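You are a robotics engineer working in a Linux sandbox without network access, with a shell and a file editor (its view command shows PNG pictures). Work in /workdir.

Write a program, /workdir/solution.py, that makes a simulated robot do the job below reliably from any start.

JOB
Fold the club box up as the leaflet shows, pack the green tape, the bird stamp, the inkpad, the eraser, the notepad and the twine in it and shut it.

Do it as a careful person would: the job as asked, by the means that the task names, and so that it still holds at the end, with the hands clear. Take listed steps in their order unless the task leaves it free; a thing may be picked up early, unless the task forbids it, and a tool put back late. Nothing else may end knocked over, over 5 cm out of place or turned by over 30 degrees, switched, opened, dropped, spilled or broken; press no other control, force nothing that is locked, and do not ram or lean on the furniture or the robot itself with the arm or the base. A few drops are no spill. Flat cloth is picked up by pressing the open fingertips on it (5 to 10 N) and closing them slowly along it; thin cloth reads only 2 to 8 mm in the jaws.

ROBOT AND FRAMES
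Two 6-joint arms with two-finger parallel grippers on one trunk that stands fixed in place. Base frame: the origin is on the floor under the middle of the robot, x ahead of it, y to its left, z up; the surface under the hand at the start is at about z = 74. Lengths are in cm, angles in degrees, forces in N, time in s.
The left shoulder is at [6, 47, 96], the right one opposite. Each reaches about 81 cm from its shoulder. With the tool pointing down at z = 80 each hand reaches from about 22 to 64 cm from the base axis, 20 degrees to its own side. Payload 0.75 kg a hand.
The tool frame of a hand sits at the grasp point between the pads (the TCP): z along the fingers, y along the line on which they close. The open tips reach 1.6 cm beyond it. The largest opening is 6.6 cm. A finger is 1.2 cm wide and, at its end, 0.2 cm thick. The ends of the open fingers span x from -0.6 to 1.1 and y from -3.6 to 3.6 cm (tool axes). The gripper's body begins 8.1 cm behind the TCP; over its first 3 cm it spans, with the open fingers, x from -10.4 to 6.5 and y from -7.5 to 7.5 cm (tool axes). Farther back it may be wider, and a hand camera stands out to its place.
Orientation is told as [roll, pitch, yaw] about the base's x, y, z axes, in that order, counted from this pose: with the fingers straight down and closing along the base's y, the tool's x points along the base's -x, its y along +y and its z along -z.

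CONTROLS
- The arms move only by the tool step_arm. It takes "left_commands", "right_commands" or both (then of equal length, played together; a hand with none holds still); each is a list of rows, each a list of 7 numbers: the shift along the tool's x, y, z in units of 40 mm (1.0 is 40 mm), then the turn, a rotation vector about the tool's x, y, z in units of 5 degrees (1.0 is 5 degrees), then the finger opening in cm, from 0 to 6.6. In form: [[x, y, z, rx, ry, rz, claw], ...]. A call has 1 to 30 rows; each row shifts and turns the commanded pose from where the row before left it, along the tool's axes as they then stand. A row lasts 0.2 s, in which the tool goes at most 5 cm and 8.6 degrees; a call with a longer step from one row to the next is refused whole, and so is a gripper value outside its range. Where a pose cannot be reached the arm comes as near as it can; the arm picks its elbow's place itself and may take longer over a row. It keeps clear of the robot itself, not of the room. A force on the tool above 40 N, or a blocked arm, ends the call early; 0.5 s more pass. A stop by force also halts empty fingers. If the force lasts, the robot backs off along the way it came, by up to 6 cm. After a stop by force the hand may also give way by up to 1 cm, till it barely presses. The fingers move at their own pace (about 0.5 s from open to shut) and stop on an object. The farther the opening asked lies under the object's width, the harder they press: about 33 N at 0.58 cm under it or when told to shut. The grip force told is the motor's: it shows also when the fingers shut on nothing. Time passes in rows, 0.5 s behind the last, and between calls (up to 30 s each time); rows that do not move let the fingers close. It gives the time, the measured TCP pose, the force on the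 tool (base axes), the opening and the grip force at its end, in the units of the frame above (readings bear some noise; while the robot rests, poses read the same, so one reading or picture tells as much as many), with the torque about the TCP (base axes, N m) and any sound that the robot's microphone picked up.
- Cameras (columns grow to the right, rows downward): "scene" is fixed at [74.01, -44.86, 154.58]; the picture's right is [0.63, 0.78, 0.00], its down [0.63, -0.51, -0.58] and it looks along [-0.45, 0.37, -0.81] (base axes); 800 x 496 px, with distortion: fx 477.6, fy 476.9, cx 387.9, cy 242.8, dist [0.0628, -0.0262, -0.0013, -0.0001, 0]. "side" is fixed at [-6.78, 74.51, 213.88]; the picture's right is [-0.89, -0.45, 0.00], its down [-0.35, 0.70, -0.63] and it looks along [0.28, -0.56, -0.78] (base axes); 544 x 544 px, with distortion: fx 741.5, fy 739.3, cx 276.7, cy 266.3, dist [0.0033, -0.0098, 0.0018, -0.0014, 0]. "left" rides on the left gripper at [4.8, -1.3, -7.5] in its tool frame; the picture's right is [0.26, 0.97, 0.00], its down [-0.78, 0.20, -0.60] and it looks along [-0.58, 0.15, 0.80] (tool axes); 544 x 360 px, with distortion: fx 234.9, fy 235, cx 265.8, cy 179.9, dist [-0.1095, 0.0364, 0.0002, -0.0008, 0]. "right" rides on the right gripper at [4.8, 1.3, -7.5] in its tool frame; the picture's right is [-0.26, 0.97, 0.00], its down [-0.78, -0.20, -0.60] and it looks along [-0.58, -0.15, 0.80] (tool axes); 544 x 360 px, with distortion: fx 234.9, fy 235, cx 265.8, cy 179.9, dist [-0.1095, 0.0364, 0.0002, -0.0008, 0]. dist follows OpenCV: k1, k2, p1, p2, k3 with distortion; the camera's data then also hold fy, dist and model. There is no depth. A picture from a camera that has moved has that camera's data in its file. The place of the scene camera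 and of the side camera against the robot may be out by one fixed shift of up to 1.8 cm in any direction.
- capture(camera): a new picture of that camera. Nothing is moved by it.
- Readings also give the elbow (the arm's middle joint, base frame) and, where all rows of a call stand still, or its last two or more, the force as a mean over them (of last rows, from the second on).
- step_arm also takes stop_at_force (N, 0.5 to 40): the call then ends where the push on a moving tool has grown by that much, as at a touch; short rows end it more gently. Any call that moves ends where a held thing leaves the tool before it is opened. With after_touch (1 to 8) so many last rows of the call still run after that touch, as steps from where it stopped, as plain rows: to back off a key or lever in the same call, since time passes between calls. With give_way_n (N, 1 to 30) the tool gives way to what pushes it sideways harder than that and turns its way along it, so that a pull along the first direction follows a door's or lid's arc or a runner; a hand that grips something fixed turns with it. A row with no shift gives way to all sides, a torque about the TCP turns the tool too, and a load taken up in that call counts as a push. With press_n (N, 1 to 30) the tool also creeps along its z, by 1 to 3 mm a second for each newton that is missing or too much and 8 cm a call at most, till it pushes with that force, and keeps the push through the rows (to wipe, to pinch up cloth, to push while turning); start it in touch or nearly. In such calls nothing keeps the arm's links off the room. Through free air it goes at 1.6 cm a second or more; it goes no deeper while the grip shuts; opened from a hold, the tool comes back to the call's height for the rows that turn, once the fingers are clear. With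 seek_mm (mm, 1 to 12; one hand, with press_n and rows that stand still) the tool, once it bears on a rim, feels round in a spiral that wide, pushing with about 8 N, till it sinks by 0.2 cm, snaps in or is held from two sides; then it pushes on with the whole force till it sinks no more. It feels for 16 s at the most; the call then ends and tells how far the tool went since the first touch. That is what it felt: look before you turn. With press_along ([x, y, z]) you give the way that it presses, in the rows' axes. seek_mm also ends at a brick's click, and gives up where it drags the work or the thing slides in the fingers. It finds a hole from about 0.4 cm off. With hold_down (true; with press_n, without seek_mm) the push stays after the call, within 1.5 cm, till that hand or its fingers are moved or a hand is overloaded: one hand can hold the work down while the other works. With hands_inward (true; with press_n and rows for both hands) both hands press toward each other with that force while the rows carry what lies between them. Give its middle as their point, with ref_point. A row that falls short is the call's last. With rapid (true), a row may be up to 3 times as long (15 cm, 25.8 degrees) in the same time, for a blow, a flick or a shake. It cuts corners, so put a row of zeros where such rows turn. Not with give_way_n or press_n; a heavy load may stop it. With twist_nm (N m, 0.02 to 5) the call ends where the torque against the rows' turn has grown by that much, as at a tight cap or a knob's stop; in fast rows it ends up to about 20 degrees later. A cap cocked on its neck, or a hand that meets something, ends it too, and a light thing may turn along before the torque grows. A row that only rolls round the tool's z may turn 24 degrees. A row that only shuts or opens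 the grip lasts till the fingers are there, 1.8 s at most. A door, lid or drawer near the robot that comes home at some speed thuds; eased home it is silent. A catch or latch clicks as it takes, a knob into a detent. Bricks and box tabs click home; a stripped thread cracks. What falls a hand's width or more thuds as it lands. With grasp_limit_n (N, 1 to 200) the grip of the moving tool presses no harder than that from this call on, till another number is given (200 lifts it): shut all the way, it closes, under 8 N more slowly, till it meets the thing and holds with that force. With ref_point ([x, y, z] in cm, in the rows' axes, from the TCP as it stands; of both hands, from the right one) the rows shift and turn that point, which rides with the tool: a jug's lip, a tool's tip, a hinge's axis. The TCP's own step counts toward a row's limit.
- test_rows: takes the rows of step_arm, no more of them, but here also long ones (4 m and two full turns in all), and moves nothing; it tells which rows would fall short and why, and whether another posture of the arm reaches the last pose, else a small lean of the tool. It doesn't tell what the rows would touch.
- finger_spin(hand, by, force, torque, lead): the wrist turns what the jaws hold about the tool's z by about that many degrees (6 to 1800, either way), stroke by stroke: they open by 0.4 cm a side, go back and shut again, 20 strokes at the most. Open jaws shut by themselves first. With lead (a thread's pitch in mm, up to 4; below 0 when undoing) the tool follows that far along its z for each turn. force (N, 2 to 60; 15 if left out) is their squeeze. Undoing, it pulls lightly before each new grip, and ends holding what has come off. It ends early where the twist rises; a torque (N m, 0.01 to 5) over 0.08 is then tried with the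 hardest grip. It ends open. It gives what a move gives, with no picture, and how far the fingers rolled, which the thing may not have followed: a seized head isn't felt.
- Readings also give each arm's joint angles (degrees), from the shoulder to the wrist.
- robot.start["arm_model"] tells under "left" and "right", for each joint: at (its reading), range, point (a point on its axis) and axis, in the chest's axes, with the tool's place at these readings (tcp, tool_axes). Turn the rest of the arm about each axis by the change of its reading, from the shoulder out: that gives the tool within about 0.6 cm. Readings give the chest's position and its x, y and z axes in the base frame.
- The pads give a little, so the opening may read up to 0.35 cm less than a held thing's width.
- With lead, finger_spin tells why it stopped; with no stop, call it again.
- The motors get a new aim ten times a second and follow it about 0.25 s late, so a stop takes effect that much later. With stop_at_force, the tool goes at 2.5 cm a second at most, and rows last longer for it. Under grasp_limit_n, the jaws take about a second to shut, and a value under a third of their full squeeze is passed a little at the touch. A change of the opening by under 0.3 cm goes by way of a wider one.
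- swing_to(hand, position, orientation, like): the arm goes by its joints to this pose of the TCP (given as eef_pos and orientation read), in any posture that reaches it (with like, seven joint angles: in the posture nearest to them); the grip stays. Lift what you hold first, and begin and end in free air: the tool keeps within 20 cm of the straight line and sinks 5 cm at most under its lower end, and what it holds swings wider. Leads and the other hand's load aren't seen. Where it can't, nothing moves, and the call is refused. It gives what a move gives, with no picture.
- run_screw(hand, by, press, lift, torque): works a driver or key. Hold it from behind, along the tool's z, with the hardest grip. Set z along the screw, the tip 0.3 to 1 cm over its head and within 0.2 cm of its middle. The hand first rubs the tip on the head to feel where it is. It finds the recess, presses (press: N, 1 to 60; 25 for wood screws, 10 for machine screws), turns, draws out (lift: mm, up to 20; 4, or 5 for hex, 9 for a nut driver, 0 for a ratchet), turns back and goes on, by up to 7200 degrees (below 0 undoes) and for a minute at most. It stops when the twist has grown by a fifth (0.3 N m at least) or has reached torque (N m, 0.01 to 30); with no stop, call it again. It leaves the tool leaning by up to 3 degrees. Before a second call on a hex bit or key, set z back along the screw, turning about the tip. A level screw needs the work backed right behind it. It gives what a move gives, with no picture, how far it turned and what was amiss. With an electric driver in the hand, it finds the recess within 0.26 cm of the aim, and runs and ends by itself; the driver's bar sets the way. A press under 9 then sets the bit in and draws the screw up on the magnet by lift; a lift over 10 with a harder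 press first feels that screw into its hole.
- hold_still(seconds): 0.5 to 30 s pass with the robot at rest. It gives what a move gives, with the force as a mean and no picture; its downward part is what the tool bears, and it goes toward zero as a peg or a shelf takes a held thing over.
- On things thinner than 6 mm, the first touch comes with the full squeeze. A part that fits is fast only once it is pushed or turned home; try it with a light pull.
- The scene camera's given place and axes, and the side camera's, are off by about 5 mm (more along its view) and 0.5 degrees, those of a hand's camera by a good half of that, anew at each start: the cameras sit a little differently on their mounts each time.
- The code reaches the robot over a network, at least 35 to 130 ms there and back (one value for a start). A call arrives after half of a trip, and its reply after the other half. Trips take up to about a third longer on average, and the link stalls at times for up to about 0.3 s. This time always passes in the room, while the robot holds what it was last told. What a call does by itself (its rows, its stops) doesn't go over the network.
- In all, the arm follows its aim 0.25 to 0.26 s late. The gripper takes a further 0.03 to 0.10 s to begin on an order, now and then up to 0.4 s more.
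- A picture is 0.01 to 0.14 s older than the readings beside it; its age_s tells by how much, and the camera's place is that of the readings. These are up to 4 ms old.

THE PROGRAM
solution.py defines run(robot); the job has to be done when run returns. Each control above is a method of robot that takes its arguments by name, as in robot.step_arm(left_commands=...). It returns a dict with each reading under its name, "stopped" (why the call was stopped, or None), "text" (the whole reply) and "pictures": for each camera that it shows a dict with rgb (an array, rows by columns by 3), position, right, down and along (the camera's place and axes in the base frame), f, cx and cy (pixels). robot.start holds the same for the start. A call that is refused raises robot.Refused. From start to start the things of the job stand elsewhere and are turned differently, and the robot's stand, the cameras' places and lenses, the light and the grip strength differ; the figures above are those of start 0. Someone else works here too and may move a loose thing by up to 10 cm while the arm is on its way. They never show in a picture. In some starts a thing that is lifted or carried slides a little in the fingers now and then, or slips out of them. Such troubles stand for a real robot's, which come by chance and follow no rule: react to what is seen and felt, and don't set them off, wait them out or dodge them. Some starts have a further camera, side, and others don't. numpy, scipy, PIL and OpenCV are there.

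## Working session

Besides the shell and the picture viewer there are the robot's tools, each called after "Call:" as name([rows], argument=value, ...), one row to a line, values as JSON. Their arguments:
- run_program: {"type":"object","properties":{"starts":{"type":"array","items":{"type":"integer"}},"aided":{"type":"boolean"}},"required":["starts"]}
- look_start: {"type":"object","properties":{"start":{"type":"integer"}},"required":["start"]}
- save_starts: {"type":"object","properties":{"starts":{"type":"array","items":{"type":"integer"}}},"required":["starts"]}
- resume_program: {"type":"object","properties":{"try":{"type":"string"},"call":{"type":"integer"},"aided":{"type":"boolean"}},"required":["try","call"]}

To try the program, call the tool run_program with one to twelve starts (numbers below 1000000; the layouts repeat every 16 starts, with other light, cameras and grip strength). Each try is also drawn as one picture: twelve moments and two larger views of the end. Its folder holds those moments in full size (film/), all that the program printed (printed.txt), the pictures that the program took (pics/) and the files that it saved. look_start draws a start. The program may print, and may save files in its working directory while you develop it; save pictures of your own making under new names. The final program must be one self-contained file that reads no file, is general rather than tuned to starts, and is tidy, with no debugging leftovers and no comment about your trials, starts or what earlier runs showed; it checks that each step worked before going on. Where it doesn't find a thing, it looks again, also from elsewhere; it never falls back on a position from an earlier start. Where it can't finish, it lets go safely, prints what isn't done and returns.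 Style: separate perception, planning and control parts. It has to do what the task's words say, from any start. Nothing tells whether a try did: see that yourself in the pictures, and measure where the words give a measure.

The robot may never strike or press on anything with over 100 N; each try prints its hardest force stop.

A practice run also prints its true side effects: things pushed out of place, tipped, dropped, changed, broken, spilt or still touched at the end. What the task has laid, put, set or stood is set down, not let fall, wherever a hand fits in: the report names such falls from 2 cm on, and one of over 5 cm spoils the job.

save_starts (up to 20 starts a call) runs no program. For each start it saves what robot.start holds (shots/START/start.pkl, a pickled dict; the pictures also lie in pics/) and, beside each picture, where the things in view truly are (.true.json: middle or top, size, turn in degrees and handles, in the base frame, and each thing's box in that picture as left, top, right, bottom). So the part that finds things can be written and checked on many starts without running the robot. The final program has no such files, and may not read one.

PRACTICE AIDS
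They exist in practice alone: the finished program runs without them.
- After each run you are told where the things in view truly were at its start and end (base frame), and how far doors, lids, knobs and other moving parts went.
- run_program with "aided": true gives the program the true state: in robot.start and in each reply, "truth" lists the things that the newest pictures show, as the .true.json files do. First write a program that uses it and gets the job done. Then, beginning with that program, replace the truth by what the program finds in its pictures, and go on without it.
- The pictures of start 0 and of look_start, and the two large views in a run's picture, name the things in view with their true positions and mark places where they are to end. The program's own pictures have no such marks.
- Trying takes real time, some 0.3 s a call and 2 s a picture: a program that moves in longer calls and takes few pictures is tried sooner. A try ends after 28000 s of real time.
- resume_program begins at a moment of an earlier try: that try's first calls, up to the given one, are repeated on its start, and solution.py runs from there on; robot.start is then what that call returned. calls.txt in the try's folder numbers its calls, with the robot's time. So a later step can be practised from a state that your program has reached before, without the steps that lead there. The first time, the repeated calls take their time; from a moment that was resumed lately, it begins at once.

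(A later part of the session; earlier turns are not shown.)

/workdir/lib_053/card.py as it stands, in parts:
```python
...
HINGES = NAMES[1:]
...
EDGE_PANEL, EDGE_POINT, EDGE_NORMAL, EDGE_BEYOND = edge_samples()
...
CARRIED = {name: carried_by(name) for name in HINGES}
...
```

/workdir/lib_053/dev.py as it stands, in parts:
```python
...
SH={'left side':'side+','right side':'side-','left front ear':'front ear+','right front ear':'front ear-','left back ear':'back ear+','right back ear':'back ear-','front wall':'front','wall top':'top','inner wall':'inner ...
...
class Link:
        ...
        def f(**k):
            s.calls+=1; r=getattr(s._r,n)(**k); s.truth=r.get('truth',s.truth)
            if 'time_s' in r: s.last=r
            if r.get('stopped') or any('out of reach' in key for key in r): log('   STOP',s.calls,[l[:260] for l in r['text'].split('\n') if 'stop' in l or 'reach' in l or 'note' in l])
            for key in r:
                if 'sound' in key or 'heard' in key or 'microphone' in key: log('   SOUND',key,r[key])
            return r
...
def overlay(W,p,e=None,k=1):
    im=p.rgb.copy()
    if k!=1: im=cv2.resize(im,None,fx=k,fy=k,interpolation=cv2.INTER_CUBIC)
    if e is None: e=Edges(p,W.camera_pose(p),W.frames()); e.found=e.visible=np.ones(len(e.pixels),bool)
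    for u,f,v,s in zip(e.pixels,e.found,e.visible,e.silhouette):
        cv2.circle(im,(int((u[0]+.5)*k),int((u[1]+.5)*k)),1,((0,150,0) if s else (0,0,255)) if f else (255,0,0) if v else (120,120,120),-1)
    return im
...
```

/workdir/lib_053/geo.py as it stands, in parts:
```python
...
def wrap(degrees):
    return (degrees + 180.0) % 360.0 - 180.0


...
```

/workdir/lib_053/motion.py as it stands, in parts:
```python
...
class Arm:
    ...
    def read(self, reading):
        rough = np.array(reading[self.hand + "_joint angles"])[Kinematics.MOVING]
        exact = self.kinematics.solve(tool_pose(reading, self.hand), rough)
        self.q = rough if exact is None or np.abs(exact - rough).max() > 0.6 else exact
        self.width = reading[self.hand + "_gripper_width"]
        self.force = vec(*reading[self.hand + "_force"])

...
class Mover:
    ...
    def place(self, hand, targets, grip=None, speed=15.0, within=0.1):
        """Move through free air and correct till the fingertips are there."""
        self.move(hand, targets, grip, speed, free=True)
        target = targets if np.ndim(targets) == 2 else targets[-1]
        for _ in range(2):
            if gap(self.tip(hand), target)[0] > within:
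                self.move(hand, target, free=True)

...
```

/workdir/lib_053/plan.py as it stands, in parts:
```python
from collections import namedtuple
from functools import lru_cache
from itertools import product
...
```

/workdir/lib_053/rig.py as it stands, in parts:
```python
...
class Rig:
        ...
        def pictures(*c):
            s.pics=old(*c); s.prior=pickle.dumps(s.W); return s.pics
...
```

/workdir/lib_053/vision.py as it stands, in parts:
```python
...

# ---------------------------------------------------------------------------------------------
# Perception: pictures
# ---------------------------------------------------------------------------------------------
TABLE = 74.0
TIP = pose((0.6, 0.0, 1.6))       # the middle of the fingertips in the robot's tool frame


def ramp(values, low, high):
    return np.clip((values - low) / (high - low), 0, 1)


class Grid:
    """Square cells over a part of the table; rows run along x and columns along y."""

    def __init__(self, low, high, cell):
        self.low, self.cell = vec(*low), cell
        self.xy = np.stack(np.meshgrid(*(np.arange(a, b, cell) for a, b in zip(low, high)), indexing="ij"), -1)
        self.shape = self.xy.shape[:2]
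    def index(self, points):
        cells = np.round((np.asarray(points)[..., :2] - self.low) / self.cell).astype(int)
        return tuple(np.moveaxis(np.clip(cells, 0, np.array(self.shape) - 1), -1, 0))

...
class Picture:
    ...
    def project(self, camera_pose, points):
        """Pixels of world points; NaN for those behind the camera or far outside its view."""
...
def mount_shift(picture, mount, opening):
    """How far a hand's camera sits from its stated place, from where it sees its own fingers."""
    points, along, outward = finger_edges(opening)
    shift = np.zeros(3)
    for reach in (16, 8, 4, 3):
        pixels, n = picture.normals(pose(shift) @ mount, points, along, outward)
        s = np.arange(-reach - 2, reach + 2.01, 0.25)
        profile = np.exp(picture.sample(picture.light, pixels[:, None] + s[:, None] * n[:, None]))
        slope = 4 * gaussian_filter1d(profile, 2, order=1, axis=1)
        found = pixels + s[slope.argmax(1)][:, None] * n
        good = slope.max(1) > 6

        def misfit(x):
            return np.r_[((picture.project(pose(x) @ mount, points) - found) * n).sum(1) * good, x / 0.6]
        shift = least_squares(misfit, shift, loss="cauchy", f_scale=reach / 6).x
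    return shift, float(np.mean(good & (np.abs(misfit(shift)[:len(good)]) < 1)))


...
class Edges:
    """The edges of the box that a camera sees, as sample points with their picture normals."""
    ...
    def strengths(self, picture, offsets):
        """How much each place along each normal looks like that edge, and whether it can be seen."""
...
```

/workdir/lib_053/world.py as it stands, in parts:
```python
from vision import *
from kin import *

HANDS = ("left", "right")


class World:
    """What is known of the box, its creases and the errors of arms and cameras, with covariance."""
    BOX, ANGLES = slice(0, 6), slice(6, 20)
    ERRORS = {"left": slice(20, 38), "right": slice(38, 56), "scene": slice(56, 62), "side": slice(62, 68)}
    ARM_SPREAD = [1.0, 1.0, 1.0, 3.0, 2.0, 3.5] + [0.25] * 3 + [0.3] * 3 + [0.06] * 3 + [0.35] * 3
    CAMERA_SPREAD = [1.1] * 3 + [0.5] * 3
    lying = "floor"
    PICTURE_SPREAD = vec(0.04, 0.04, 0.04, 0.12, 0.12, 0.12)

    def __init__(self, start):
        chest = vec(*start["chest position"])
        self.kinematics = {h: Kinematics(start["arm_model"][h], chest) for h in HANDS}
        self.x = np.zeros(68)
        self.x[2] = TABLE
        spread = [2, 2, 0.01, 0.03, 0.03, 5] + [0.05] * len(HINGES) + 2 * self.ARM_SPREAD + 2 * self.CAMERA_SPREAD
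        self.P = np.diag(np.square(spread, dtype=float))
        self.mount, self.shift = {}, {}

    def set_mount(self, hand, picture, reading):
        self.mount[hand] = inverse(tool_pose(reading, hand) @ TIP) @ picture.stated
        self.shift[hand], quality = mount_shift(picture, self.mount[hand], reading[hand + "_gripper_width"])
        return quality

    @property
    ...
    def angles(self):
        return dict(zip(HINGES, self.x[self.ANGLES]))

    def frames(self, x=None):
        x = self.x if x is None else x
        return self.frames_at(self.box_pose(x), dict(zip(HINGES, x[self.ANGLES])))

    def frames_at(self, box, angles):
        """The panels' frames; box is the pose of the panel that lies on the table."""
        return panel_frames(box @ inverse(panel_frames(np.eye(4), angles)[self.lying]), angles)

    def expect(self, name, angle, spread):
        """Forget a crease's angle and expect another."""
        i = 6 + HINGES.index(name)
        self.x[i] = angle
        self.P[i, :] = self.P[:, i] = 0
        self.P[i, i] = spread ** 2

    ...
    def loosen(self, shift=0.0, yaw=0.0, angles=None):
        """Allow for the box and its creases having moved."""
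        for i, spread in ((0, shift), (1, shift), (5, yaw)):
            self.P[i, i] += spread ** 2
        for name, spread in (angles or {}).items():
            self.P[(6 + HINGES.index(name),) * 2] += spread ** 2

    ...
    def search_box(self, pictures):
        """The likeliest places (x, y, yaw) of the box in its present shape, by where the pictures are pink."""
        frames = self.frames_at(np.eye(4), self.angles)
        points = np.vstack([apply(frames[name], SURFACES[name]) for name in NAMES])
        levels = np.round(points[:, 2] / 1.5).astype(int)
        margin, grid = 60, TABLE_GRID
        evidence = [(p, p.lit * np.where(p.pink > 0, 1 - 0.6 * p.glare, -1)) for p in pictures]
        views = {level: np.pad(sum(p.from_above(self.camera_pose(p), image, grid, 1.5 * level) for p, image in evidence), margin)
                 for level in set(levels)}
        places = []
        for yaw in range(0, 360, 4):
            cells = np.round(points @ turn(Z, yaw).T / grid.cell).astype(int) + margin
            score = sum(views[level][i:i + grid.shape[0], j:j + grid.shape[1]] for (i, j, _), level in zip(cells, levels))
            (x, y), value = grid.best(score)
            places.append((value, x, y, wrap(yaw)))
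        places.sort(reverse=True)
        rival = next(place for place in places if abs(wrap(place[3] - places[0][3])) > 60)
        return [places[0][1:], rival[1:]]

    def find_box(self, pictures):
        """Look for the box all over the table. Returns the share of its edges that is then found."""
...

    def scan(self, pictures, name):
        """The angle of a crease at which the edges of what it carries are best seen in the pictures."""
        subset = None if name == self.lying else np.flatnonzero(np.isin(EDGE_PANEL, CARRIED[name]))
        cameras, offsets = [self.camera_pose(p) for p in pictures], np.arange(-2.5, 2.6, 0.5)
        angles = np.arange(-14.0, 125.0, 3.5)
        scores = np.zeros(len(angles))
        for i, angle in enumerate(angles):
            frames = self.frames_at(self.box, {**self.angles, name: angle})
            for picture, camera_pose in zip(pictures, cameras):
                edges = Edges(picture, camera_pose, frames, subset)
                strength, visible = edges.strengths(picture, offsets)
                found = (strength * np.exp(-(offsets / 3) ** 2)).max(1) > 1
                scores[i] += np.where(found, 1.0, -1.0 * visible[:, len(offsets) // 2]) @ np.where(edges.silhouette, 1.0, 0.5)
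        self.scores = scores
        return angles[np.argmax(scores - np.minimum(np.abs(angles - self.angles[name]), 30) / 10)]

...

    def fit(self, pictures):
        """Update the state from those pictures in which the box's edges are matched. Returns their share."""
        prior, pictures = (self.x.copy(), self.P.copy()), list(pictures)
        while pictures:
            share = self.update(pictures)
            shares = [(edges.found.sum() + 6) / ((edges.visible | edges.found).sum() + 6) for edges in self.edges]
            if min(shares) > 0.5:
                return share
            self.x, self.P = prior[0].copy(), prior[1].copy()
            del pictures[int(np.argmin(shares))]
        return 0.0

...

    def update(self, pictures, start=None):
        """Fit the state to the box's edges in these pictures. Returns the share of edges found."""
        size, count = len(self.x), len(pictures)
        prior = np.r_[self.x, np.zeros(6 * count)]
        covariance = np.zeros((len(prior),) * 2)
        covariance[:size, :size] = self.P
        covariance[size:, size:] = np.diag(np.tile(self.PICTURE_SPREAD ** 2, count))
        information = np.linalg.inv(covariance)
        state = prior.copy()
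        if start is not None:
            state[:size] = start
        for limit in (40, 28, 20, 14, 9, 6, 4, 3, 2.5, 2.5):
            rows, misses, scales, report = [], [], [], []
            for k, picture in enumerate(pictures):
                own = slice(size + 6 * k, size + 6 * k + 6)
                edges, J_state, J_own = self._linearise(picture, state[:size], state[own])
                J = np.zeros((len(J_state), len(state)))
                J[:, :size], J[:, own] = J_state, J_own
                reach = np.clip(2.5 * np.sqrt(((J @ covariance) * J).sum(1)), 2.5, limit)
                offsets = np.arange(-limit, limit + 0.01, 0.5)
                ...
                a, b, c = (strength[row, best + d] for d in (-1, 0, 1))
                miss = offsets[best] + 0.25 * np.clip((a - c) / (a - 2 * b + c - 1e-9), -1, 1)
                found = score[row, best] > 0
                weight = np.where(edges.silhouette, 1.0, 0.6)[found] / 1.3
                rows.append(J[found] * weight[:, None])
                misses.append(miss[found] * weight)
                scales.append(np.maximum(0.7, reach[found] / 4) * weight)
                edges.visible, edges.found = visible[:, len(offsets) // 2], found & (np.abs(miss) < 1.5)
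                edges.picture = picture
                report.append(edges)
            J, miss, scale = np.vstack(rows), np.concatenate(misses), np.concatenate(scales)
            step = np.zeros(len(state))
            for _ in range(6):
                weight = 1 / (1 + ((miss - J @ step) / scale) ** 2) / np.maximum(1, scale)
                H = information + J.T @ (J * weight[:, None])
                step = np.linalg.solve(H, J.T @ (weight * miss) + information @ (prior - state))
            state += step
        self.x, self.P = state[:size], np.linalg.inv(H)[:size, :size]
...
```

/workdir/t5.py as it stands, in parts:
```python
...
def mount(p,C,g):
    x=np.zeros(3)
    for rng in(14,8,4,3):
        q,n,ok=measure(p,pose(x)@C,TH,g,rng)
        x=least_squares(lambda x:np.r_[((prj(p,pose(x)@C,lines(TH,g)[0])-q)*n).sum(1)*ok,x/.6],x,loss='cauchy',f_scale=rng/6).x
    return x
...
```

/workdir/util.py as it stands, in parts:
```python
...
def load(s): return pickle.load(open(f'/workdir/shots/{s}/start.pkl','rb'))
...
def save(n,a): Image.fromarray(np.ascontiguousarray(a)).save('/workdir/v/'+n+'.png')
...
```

```bash
cd /workdir; sed -n '/CK s4/,/CK s8/p' runs/053_start5/log.txt | cut -c1-190; sed -n '/CK s10/,$p' runs/053_start5/log.txt | cut -c1-190
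```

```text
CK s4 302 t=497 wall 878 cpu 48
313 52 29 -1.10 0.60 r [-10.2  -5.1   7.3] F [-5 -5  0] w 0.0 | [36.8, -7.4] 6.0  
314 66 42 4 0.30 r [-7. -5.  8.] F [-5 -3  2] w 0.0 | [36.8, -7.4] 6.0  front=66 top=25
315 80 58 8 r [-4.8 -4.7  6.8] F [-6 -4  3] w 1.85 | [36.8, -7.4] 6.0  front=91 top=30 front ear-=94
316 84 78 12 r [-4.7 -4.7  5.4] F [-11  -7  11] w 4.25 | [36.8, -7.4] 6.0  front=94 top=60 front ear-=115 inner=16
317 86 88 25 r [-4.5 -4.7  5.3] F [-13 -12  31] w 4.1 | [36.8, -7.3] 6.0  front ear-=125
   STOP 318 ['stops so far: 1, the hardest at 40 N', 'stopped in row 4 (right hand): the force on the tool passed its limit at 40 N (the readings are from after the stop); the commanded pose
318 trouble stopped in row 4 (right hand): the force on the tool passed its limit at 40 N (the readings are from after the stop); the commanded pose is now the measured one
328 look leriscsi 0.91 [41.  -6.6 13.4] err [-0.2 -0.1  0.4] front:56/54 top:38/34 inner:-0/8
339 56 38 -0.41 0.60 r [-9.  -5.1  7.7] F [-6 -3  1] w 0.0 | [41.2, -6.5] 13.0  front=54 top=34 front ear-=88 inner=8
340 66 42 4 0.30 r [-6.9 -5.   7.9] F [-6 -3  1] w 0.0 | [41.2, -6.5] 13.0  front=60 top=37
341 80 58 8 r [-4.5 -4.9  6.8] F [-8 -4  3] w 1.77 | [41.2, -6.5] 13.0  front=86 top=45 front ear-=90
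342 84 78 12 r [-4.4 -4.9  5.7] F [-9 -4 10] w 4.25 | [41.2, -6.5] 13.0  side-=82 front=92 top=51 front ear-=99 inner=26
343 86 88 25 r [-4.2 -4.8  4.7] F [-7 -4 17] w 4.2 | [41.2, -6.5] 13.0  top=45 inner=56
344 87 92 40 r [-4.3 -4.8  2.8] F [2 1 6] w 4.12 | [41.2, -6.5] 13.0  side-=88 top=74 front ear-=92 inner=58
345 88 94 52 r [-4.3 -4.8  1.9] F [3 0 5] w 3.75 | [41.2, -6.5] 13.0  front=88 top=82 front ear-=89 inner=63
346 89 94 62 r [-4.6 -4.9  1.3] F [2 0 6] w 3.3 | [41.2, -6.5] 13.0  top=89 inner=67
350 low r [-5.  -5.   1.2] F [4 1 7] w 3.3 | [41.2, -6.4] 13.0  inner=70
354 shut r [-5.5 -5.   0.7] F [1 1 9] w 0.8 | [40.7, -6.4] 13.0 1 top=71 inner=109
356 look lesc 0.85 [40.6 -6.5 13.2] err [-0.1 -0.1  0.2] 
363 press 10 l [-5.4  6.   4.8] F [ 3 -6  8] w 0.0 | [40.6, -6.4] 14.0  side+=89 top=77 inner=102
   SOUND heard click, click
364 press 17 l [-5.4  6.   4.8] F [ 1 -8 14] w 0.0 | [40.6, -6.4] 14.0 2 top=80 inner=99
374 look leriscsi 0.92 [40.3 -6.3 13.8] err [-0.1 -0.1 -0.2] front:90/89 top:82/81 inner:99/98
CK s5 374 t=597 wall 1051 cpu 57
374 plan notepad l h-30 l34 w4.0 o6.4 -> [54.5 21. ] h7 
377 locate notepad [61.1  8.6] 78 0.97 0.91 | [61.3, 8.5, 74.8] -102.0 
377 plan notepad l h-12 l34 w4.0 o6.4 -> [54.5 21. ] h7 
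381 gripped notepad 3.90 | [61.3, 8.4, 74.9] -101.0 
386 down notepad 3.90 | [54.7, 20.8, 74.8] -82.0 
390 locate notepad [54.6 20.9] 8.00 0.99 0.88 | [54.8, 20.8, 74.8] -83.0 
390 plan tape l h-30 l12 w3.6 o6.0 -> [56.5 14. ] h-33 
394 locate tape [54.6 12.7] 0 0.72 0.96 | [54.7, 12.6, 74.9] -174.0 
394 plan tape l h-30 l12 w3.6 o6.0 -> [56.5 14. ] h-33 
398 gripped tape 3.45 | [54.9, 12.6, 75.1] -174.0 
401 down tape 3.45 | [56.5, 13.7, 74.9] -177.0 
405 locate tape [56.5 13.7] 0 0.72 0.98 | [56.5, 13.7, 74.9] -177.0 
415 pinched r [ 0.5 -9.2  3. ] F [6 3 0] w 0.2 | [40.4, -6.4] 13.0  
416 carried r [ 0.8 -9.2  3.1] F [4 5 0] w 0.17 | [28.8, -3.7] -5.0 1 
419 look lerisc 0.88 [28.7 -3.7 -5. ] err [0. 0. 0.] 
426 tipped 50 r [ 3.4 -9.1  5.6] F [-16  -9   5] w 0.2 | [29.7, -4.0] -4.0 36 side-=91 lid=3
427 tipped 98 r [ 8.9 -9.   4.8] F [-15 -12   9] w 0.2 | [34.5, -4.3] -4.0 92 back ear-=90
429 tipped 44 r [ 5.1 -9.2  5.9] F [11  7 -4] w 0.17 | [30.8, -4.0] -4.0 52 back ear-=86
438 look leriscsi 0.96 [28.4 -3.7 -4.1] err [] back:45/46
CK s6 438 t=694 wall 1200 cpu 63
448 pinched l [4.  9.2 5.4] F [-7  8  2] w 0.2 | [30.1, -3.8] -4.0 45 back=46 lid=-0
449 lifted l [3.2 9.3 5.2] F [ 7 -8 -2] w 0.17 | [29.6, -3.7] -5.0 33 
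453 under r [22.4 -5.   1.6] F [-8 -5  4] w 3.98 | [29.6, -3.7] -5.0 33 back=43
456 off l [ 5.4  9.5 10.1] F [-2  2 -5] w 2.98 | [30.0, -3.8] -5.0 42 
462 pinned l [14.2  2.9  0.4] F [ 9 -8 18] w 0.0 | [30.1, -3.7] -4.0 46 back=45 flap=12
465 look lerisc 0.79 [28.6 -3.6 -4.3] err [] flap:14/13
466 over 125 r [19.6 -5.7  2.8] F [16 -3 -6] w 4.1 | [29.4, -2.8] -9.0 45 flap=75
468 held 132 r [18.7 -4.5  3.5] F [ 9  2 -3] w 4.0 | [29.4, -2.8] -9.0 45 flap=105
477 look leriscsi 0.95 [27.9 -2.4 -8.9] err [] flap:58/55
CK s7 477 t=753 wall 1301 cpu 66
482 pressed r [16.4 -9.5  0.2] F [ 5  5 19] w 6.55 | [29.3, -2.6] -9.0 44 flap=55
483 squeezed r [16.4 -9.6  0.2] F [ 6  5 22] w 6.03 | [29.2, -3.0] -9.0 44 
485 lifted r [16.3 -9.3  1.2] F [-2 -5 20] w 5.72 | [29.2, -3.0] -9.0 44 wing-=30
501 under r [ 16.5 -10.5   1.4] F [-4 -5  4] w 4.0 | [29.2, -2.9] -9.0 44 wing-=11
502 over 154 r [16.6 -4.8  2.7] F [-4 -8  6] w 4.0 | [29.2, -2.9] -9.0 44 wing-=154
504 held 156 r [16.6 -4.7  2.7] F [-3 -5  4] w 4.0 | [29.2, -2.9] -9.0 44 
513 look leriscsi 0.93 [27.6 -2.5 -8.7] err [] wing-:95/91
518 pressed l [16.5  9.4  0.2] F [ 4 -3 18] w 6.53 | [29.1, -2.8] -9.0 44 wing-=91
519 squeezed l [16.6  9.5  0.1] F [ 8 -4 22] w 6.17 | [29.1, -2.6] -9.0 43 
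521 lifted l [16.5  9.2  1.1] F [-11   9  19] w 5.88 | [29.1, -2.6] -9.0 43 wing+=32
537 under l [16.3 10.5  1.5] F [-8  3  3] w 4.0 | [29.1, -2.6] -9.0 43 wing+=12
538 over 144 l [16.9  5.   3.2] F [-10   8   4] w 4.0 | [29.1, -2.6] -9.0 43 wing+=145
540 held 150 l [17.   4.7  3. ] F [-5  5  4] w 4.0 | [29.1, -2.6] -9.0 43 wing+=150
549 look leriscsi 0.91 [27.5 -2.4 -9.3] err [] wing+:91/88
CK s8 549 t=885 wall 1504 cpu 71
CK s10 690 t=1097 wall 1754 cpu 92
698 pinched l [-5.4  7.2  3.7] F [-5  3  1] w 0.85 | [34.5, -2.1] -3.0  
705 ready r [17.9 -6.5  4.1] F [-7 -4  3] w 0.0 | [34.6, -2.1] -3.0  
707 136 -4.00 r [ 1.6 -1.5  9.5] F [-5 -8  3] w 0.0 | [34.5, -2.1] -3.0  front=90 lid=41
708 138 -8 6.00 r [-0.3 -1.3 11.6] F [12  7 -3] w 6.05 | [34.3, -2.1] -4.0 1 front ear+=90
709 142 35 6.00 r [-2.2 -1.2  9.5] F [ 4  6 -1] w 6.08 | [34.3, -2.1] -4.0  lid=45 flap=80
   STOP 710 ['stops so far: 1, the hardest at 40 N', 'stopped in row 3 (right hand): the held thing left the tool; the commanded pose is now the measured one']
711 144 36 None 98 r [-1.7 -1.1  9. ] F [-3 -4  2] w 4.08 | [34.2, -2.1] -4.0  lid=50 flap=109
713 off l [-5.3 10.3 10. ] F [ 5 -4 -4] w 1.85 | [34.8, -2.5] -7.0  flap=101
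715 151 36 None 109 r [-2.2 -1.2  8.1] F [-3 -6  2] w 4.0 | [34.9, -2.8] -7.0  back=90 lid=60 flap=95
716 157 36 None 112 r [-2.3 -1.2  7.3] F [1 2 4] w 3.65 | [35.3, -2.8] -6.0  lid=68 flap=90
717 162 31 None 113 r [-2.3 -1.2  7.1] F [ 0 -2 10] w 3.65 | [35.3, -2.8] -6.0  
718 166 22 None 112 r [-2.3 -1.2  7.1] F [-4 -7  7] w 3.67 | [35.3, -2.8] -6.0  lid=72 flap=82
719 172 -4 4.20 r [-3.  -1.2  6.6] F [-5 -6  4] w 4.15 | [35.3, -2.8] -6.0  lid=79 flap=61
720 176 -2 3.20 r [-2.7 -1.1  6.1] F [ 5  6 -1] w 3.15 | [35.1, -2.8] -7.0  flap=55
721 181 0 3.20 r [-2.6 -0.9  5.8] F [4 5 4] w 3.17 | [35.2, -2.8] -7.0  lid=87 flap=38
722 180 0 3.20 None 4 r [-2.5 -1.4  9. ] F [ 0  1 -4] w 3.17 | [35.3, -2.8] -7.0  lid=68 flap=52
727 look leriscsi 0.73 [35.3 -3.5 -8.5] err [ 0.2 -0.   0.5] top:85/80 back:87/90 lid:94/68 flap:63/52 side-:97/89
CK s11 727 t=1153 wall 1870 cpu 97
```

```bash
cd /workdir; python - <<'EOF'
import re
def sub(path, old, new, count=1):
    s=open(path).read(); assert old in s, (path, old[:60]); open(path,'w').write(s.replace(old,new,count))
def between(path, first, last, new):
    s=open(path).read(); i=s.index(first); j=s.index(last,i) if last else len(s); open(path,'w').write(s[:i]+new+s[j:])
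W='lib/world.py'
sub(W,'''HANDS = ("left", "right")

''','''# ---------------------------------------------------------------------------------------------
# Perception: the box, and where the cameras and the fingertips truly are
# ---------------------------------------------------------------------------------------------
HANDS = ("left", "right")
Fit = namedtuple("Fit", "agreement share x P lying")


def shapes(crease):
    """The angles to try for a crease; with the lid and the inner wall go the creases that carry them."""
    if crease == "lid":
        return [{"back": back, "lid": lid} for back in np.arange(30.0, 95, 4) for lid in np.arange(0.0, 95, 4)]
    if crease == "inner":
        rolled = [(top, max(0.0, top - 25) * share) for top in np.arange(0.0, 85, 9) for share in (0.0, 0.6)] + [(81.0, 70.0), (81.0, 99.0)]
        return [{"front": front, "top": top, "inner": inner} for front in np.arange(0.0, 95, 5) for top, inner in set(rolled)]
    return [{crease: angle} for angle in np.arange(-28.0, 125.0, 3.5)]

''')
sub(W,'from vision import *','from collections import namedtuple\nfrom vision import *')
sub(W,'''    lying = "floor"
''','')
sub(W,'''        self.mount, self.shift = {}, {}
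''','''        self.mount, self.shift = {}, {}
        self.lying = "floor"              # the panel that lies on the table
        self.yaw_range = 180              # how far the box may have turned unseen
''')
sub(W,'''        self.shift[hand], quality = mount_shift(picture, self.mount[hand], reading[hand + "_gripper_width"])
        return quality
''','''        self.shift[hand] = mount_shift(picture, self.mount[hand], reading[hand + "_gripper_width"])
''')
sub('lib/vision.py','''    return shift, float(np.mean(good & (np.abs(misfit(shift)[:len(good)]) < 1)))''','''    return shift''')
sub(W,'''        for yaw in range(0, 360, 4):
''','''        for yaw in self.x[5] + np.arange(-self.yaw_range, self.yaw_range, 4):
''')
sub(W,'''        rival = next(place for place in places if abs(wrap(place[3] - places[0][3])) > 60)
''','''        rival = next(place for place in places if abs(wrap(place[3] - places[0][3])) > self.yaw_range / 3)
''')
between(W,'    def scan(self, pictures, name):','    def fit(self, pictures):','''    def agreement(self, views, frames, subset=None):
        """How many of the edges that these frames predict are found in the views, less those that are missing."""
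        offsets, total = np.arange(-2.5, 2.6, 0.5), 0.0
        for picture, camera_pose in views:
            edges = Edges(picture, camera_pose, frames, subset)
            strength, visible = edges.strengths(picture, offsets)
            found = (strength * np.exp(-(offsets / 3) ** 2)).max(1) > 1
            total += np.where(found, 1.0, -1.0 * visible[:, len(offsets) // 2]) @ np.where(edges.silhouette, 1.0, 0.5)
        return total

    def scan(self, pictures, crease):
        """The angles at which the edges of what a crease carries are best seen in the pictures."""
        options, views = shapes(crease), [(p, self.camera_pose(p)) for p in pictures]
        first = next(iter(options[0]))
        subset = None if first == self.lying else np.flatnonzero(np.isin(EDGE_PANEL, CARRIED[first]))

        def worth(shape):
            change = sum(abs(angle - self.angles[name]) for name, angle in shape.items())
            return self.agreement(views, self.frames_at(self.box, {**self.angles, **shape}), subset) - min(change, 30) / 10
        return max(options, key=worth)

    def rate(self, pictures, share):
        return Fit(self.agreement([(p, self.camera_pose(p)) for p in pictures], self.frames()), share, self.x, self.P, self.lying)

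    def follow_box(self, pictures, creases=()):
        """Fit the box anew; these creases may have any angle. Returns the share of its edges that is found."""
        x, P = self.x.copy(), self.P.copy()
        fits = [self.rate(pictures, self.fit(pictures))]
        if fits[0].share < 0.65:
            self.x, self.P = x.copy(), P.copy()
            fits.append(self.rate(pictures, self.find_box(pictures)))
        best = max(fits, key=lambda fit: fit.agreement)
        for lying in ("floor", "back") if "back" in creases and best.share < 0.85 else (best.lying,):
            self.x, self.lying = best.x, lying
            scanned = {name: angle for crease in creases for name, angle in self.scan(pictures, crease).items()}
            if lying != best.lying or any(abs(angle - self.angles[name]) > 5 for name, angle in scanned.items()):
                self.x, self.P = np.r_[best.x[self.BOX], x[6:]], P.copy()
                self.loosen(0.5, 2.0)
                for name, angle in scanned.items():
                    self.expect(name, angle, 4)
                fits.append(self.rate(pictures, self.fit(pictures)))
        _, share, self.x, self.P, self.lying = max(fits, key=lambda fit: fit.agreement)
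        return share

''')
sub(W,'''    def update(self, pictures, start=None):''','''    def update(self, pictures):''')
sub(W,'''        if start is not None:
            state[:size] = start
''','')
sub(W,'''                edges.picture = picture
''','')
EOF
cat > t40.py <<'EOF'
import sys; sys.path[:0]=['lib']
from dev import *
import glob
def go(f,creases,yr=60):
    prior,pics,a,T=pickle.load(open(f,'rb')); W=pickle.loads(prior); W.yaw_range=yr
    if 'lying' not in W.__dict__: W.lying='floor'
    A={SH[n[9:]]:t['now'] for n,t in T.items() if 'now' in t and n[9:] in SH}; t=T['club box']
    t0=time.time(); sh=W.follow_box(pics,creases or a[0])
    print(f[5:],creases or a[0],'%.2f %.1fs'%(sh,time.time()-t0),W.lying,np.round([W.x[0]-t['centre'][0],W.x[1]-t['centre'][1],wrap(W.x[5]-t['yaw']-90)],1),t['tilt'],' '.join('%s:%.0f/%.0f'%(k,W.angles[k],A.get(k,-99)) for k in HINGES if k in('back','lid','front','top','inner') or abs(W.angles[k]-A.get(k,0))>5))
if __name__=='__main__':
  for s,l,c in ((5,727,['lid']),(8,819,['lid']),(10,855,['lid']),(1,739,['lid']),(0,367,['inner']),(3,499,['inner']),(5,328,['inner']),(5,374,['inner']),(5,438,['back']),(5,477,None)):
    go('runs/053_start%d/look%03d.pk'%(s,l),c)
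EOF
python t40.py
```

```text
053_start5/look727.pk ['lid'] 0.86 9.5s floor [0.2 0.  0.1] 0 front:88/90 top:85/80 inner:98/99 back:55/90 lid:42/68 flap:60/52 side-:97/89 wing-:97/91
053_start8/look819.pk ['lid'] 0.81 8.5s floor [-0.2  0.   0.8] 0 front:88/89 top:86/88 inner:95/91 back:54/87 lid:44/71 side-:94/89 wing-:94/88
053_start10/look855.pk ['lid'] 0.89 7.9s floor [-0.2 -0.2 -0.8] 0 front:89/90 top:74/77 inner:104/102 back:53/87 lid:46/67 side-:95/89 wing-:96/89
053_start1/look739.pk ['lid'] 0.81 12.3s floor [0.5 0.  0.3] 0 front:90/90 top:83/82 inner:96/97 back:51/59 lid:21/24 front ear+:95/90 side-:94/89 wing-:91/82
053_start0/look367.pk ['inner'] 0.89 5.9s floor [-0.   0.1 -0. ] 0 front:51/88 top:72/58 inner:33/101 back:0/0 lid:0/0
053_start3/look499.pk ['inner'] 0.90 5.9s floor [-0.4 -0.1 -0.1] 0 front:51/76 top:66/32 inner:33/94 back:0/-0 lid:0/0
053_start5/look328.pk ['inner'] 0.91 5.8s floor [-0.2 -0.1  0.5] 0 front:53/54 top:44/34 inner:-0/8 back:0/0 lid:0/0
053_start5/look374.pk ['inner'] 0.90 5.6s floor [-0.1 -0.  -0.2] 0 front:90/89 top:83/81 inner:70/98 back:0/-0 lid:0/0
053_start5/look438.pk ['back'] 0.96 1.8s back [-1.8  0.1 -0.1] 45 front:91/89 top:83/81 inner:99/98 back:45/46 lid:0/-0
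053_start5/look477.pk ('flap',) 0.95 1.1s back [-1.5  0.2  0.1] 44 front:91/89 top:81/81 inner:99/98 back:44/44 lid:0/-0
```

```bash
cd /workdir; cat > t41.py <<'EOF'
from t40 import *
ims=[]
for s,l,c in ((5,727,['lid']),(0,367,['inner']),(3,499,['inner'])):
    prior,pics,a,T=pickle.load(open('runs/053_start%d/look%03d.pk'%(s,l),'rb')); W=pickle.loads(prior); W.yaw_range=60
    if 'lying' not in W.__dict__: W.lying='floor'
    W.follow_box(pics,c); row=[]
    for p in pics[:3]:
        im=overlay(W,p,k=2); u=(p.project(W.camera_pose(p),W.box[:3,3][None]+[0,0,4])[0]*2).astype(int)
        r=260 if p.camera in HANDS else 130
        im=np.pad(im,((400,400),(400,400),(0,0))); im=im[u[1]+400-r:u[1]+400+r,u[0]+400-r:u[0]+400+r]; row.append(cv2.resize(im,(420,420)))
    ims.append(np.hstack(row))
Image.fromarray(np.vstack(ims)).save('v.png')
EOF
python t41.py
```

```text
(no output)
```

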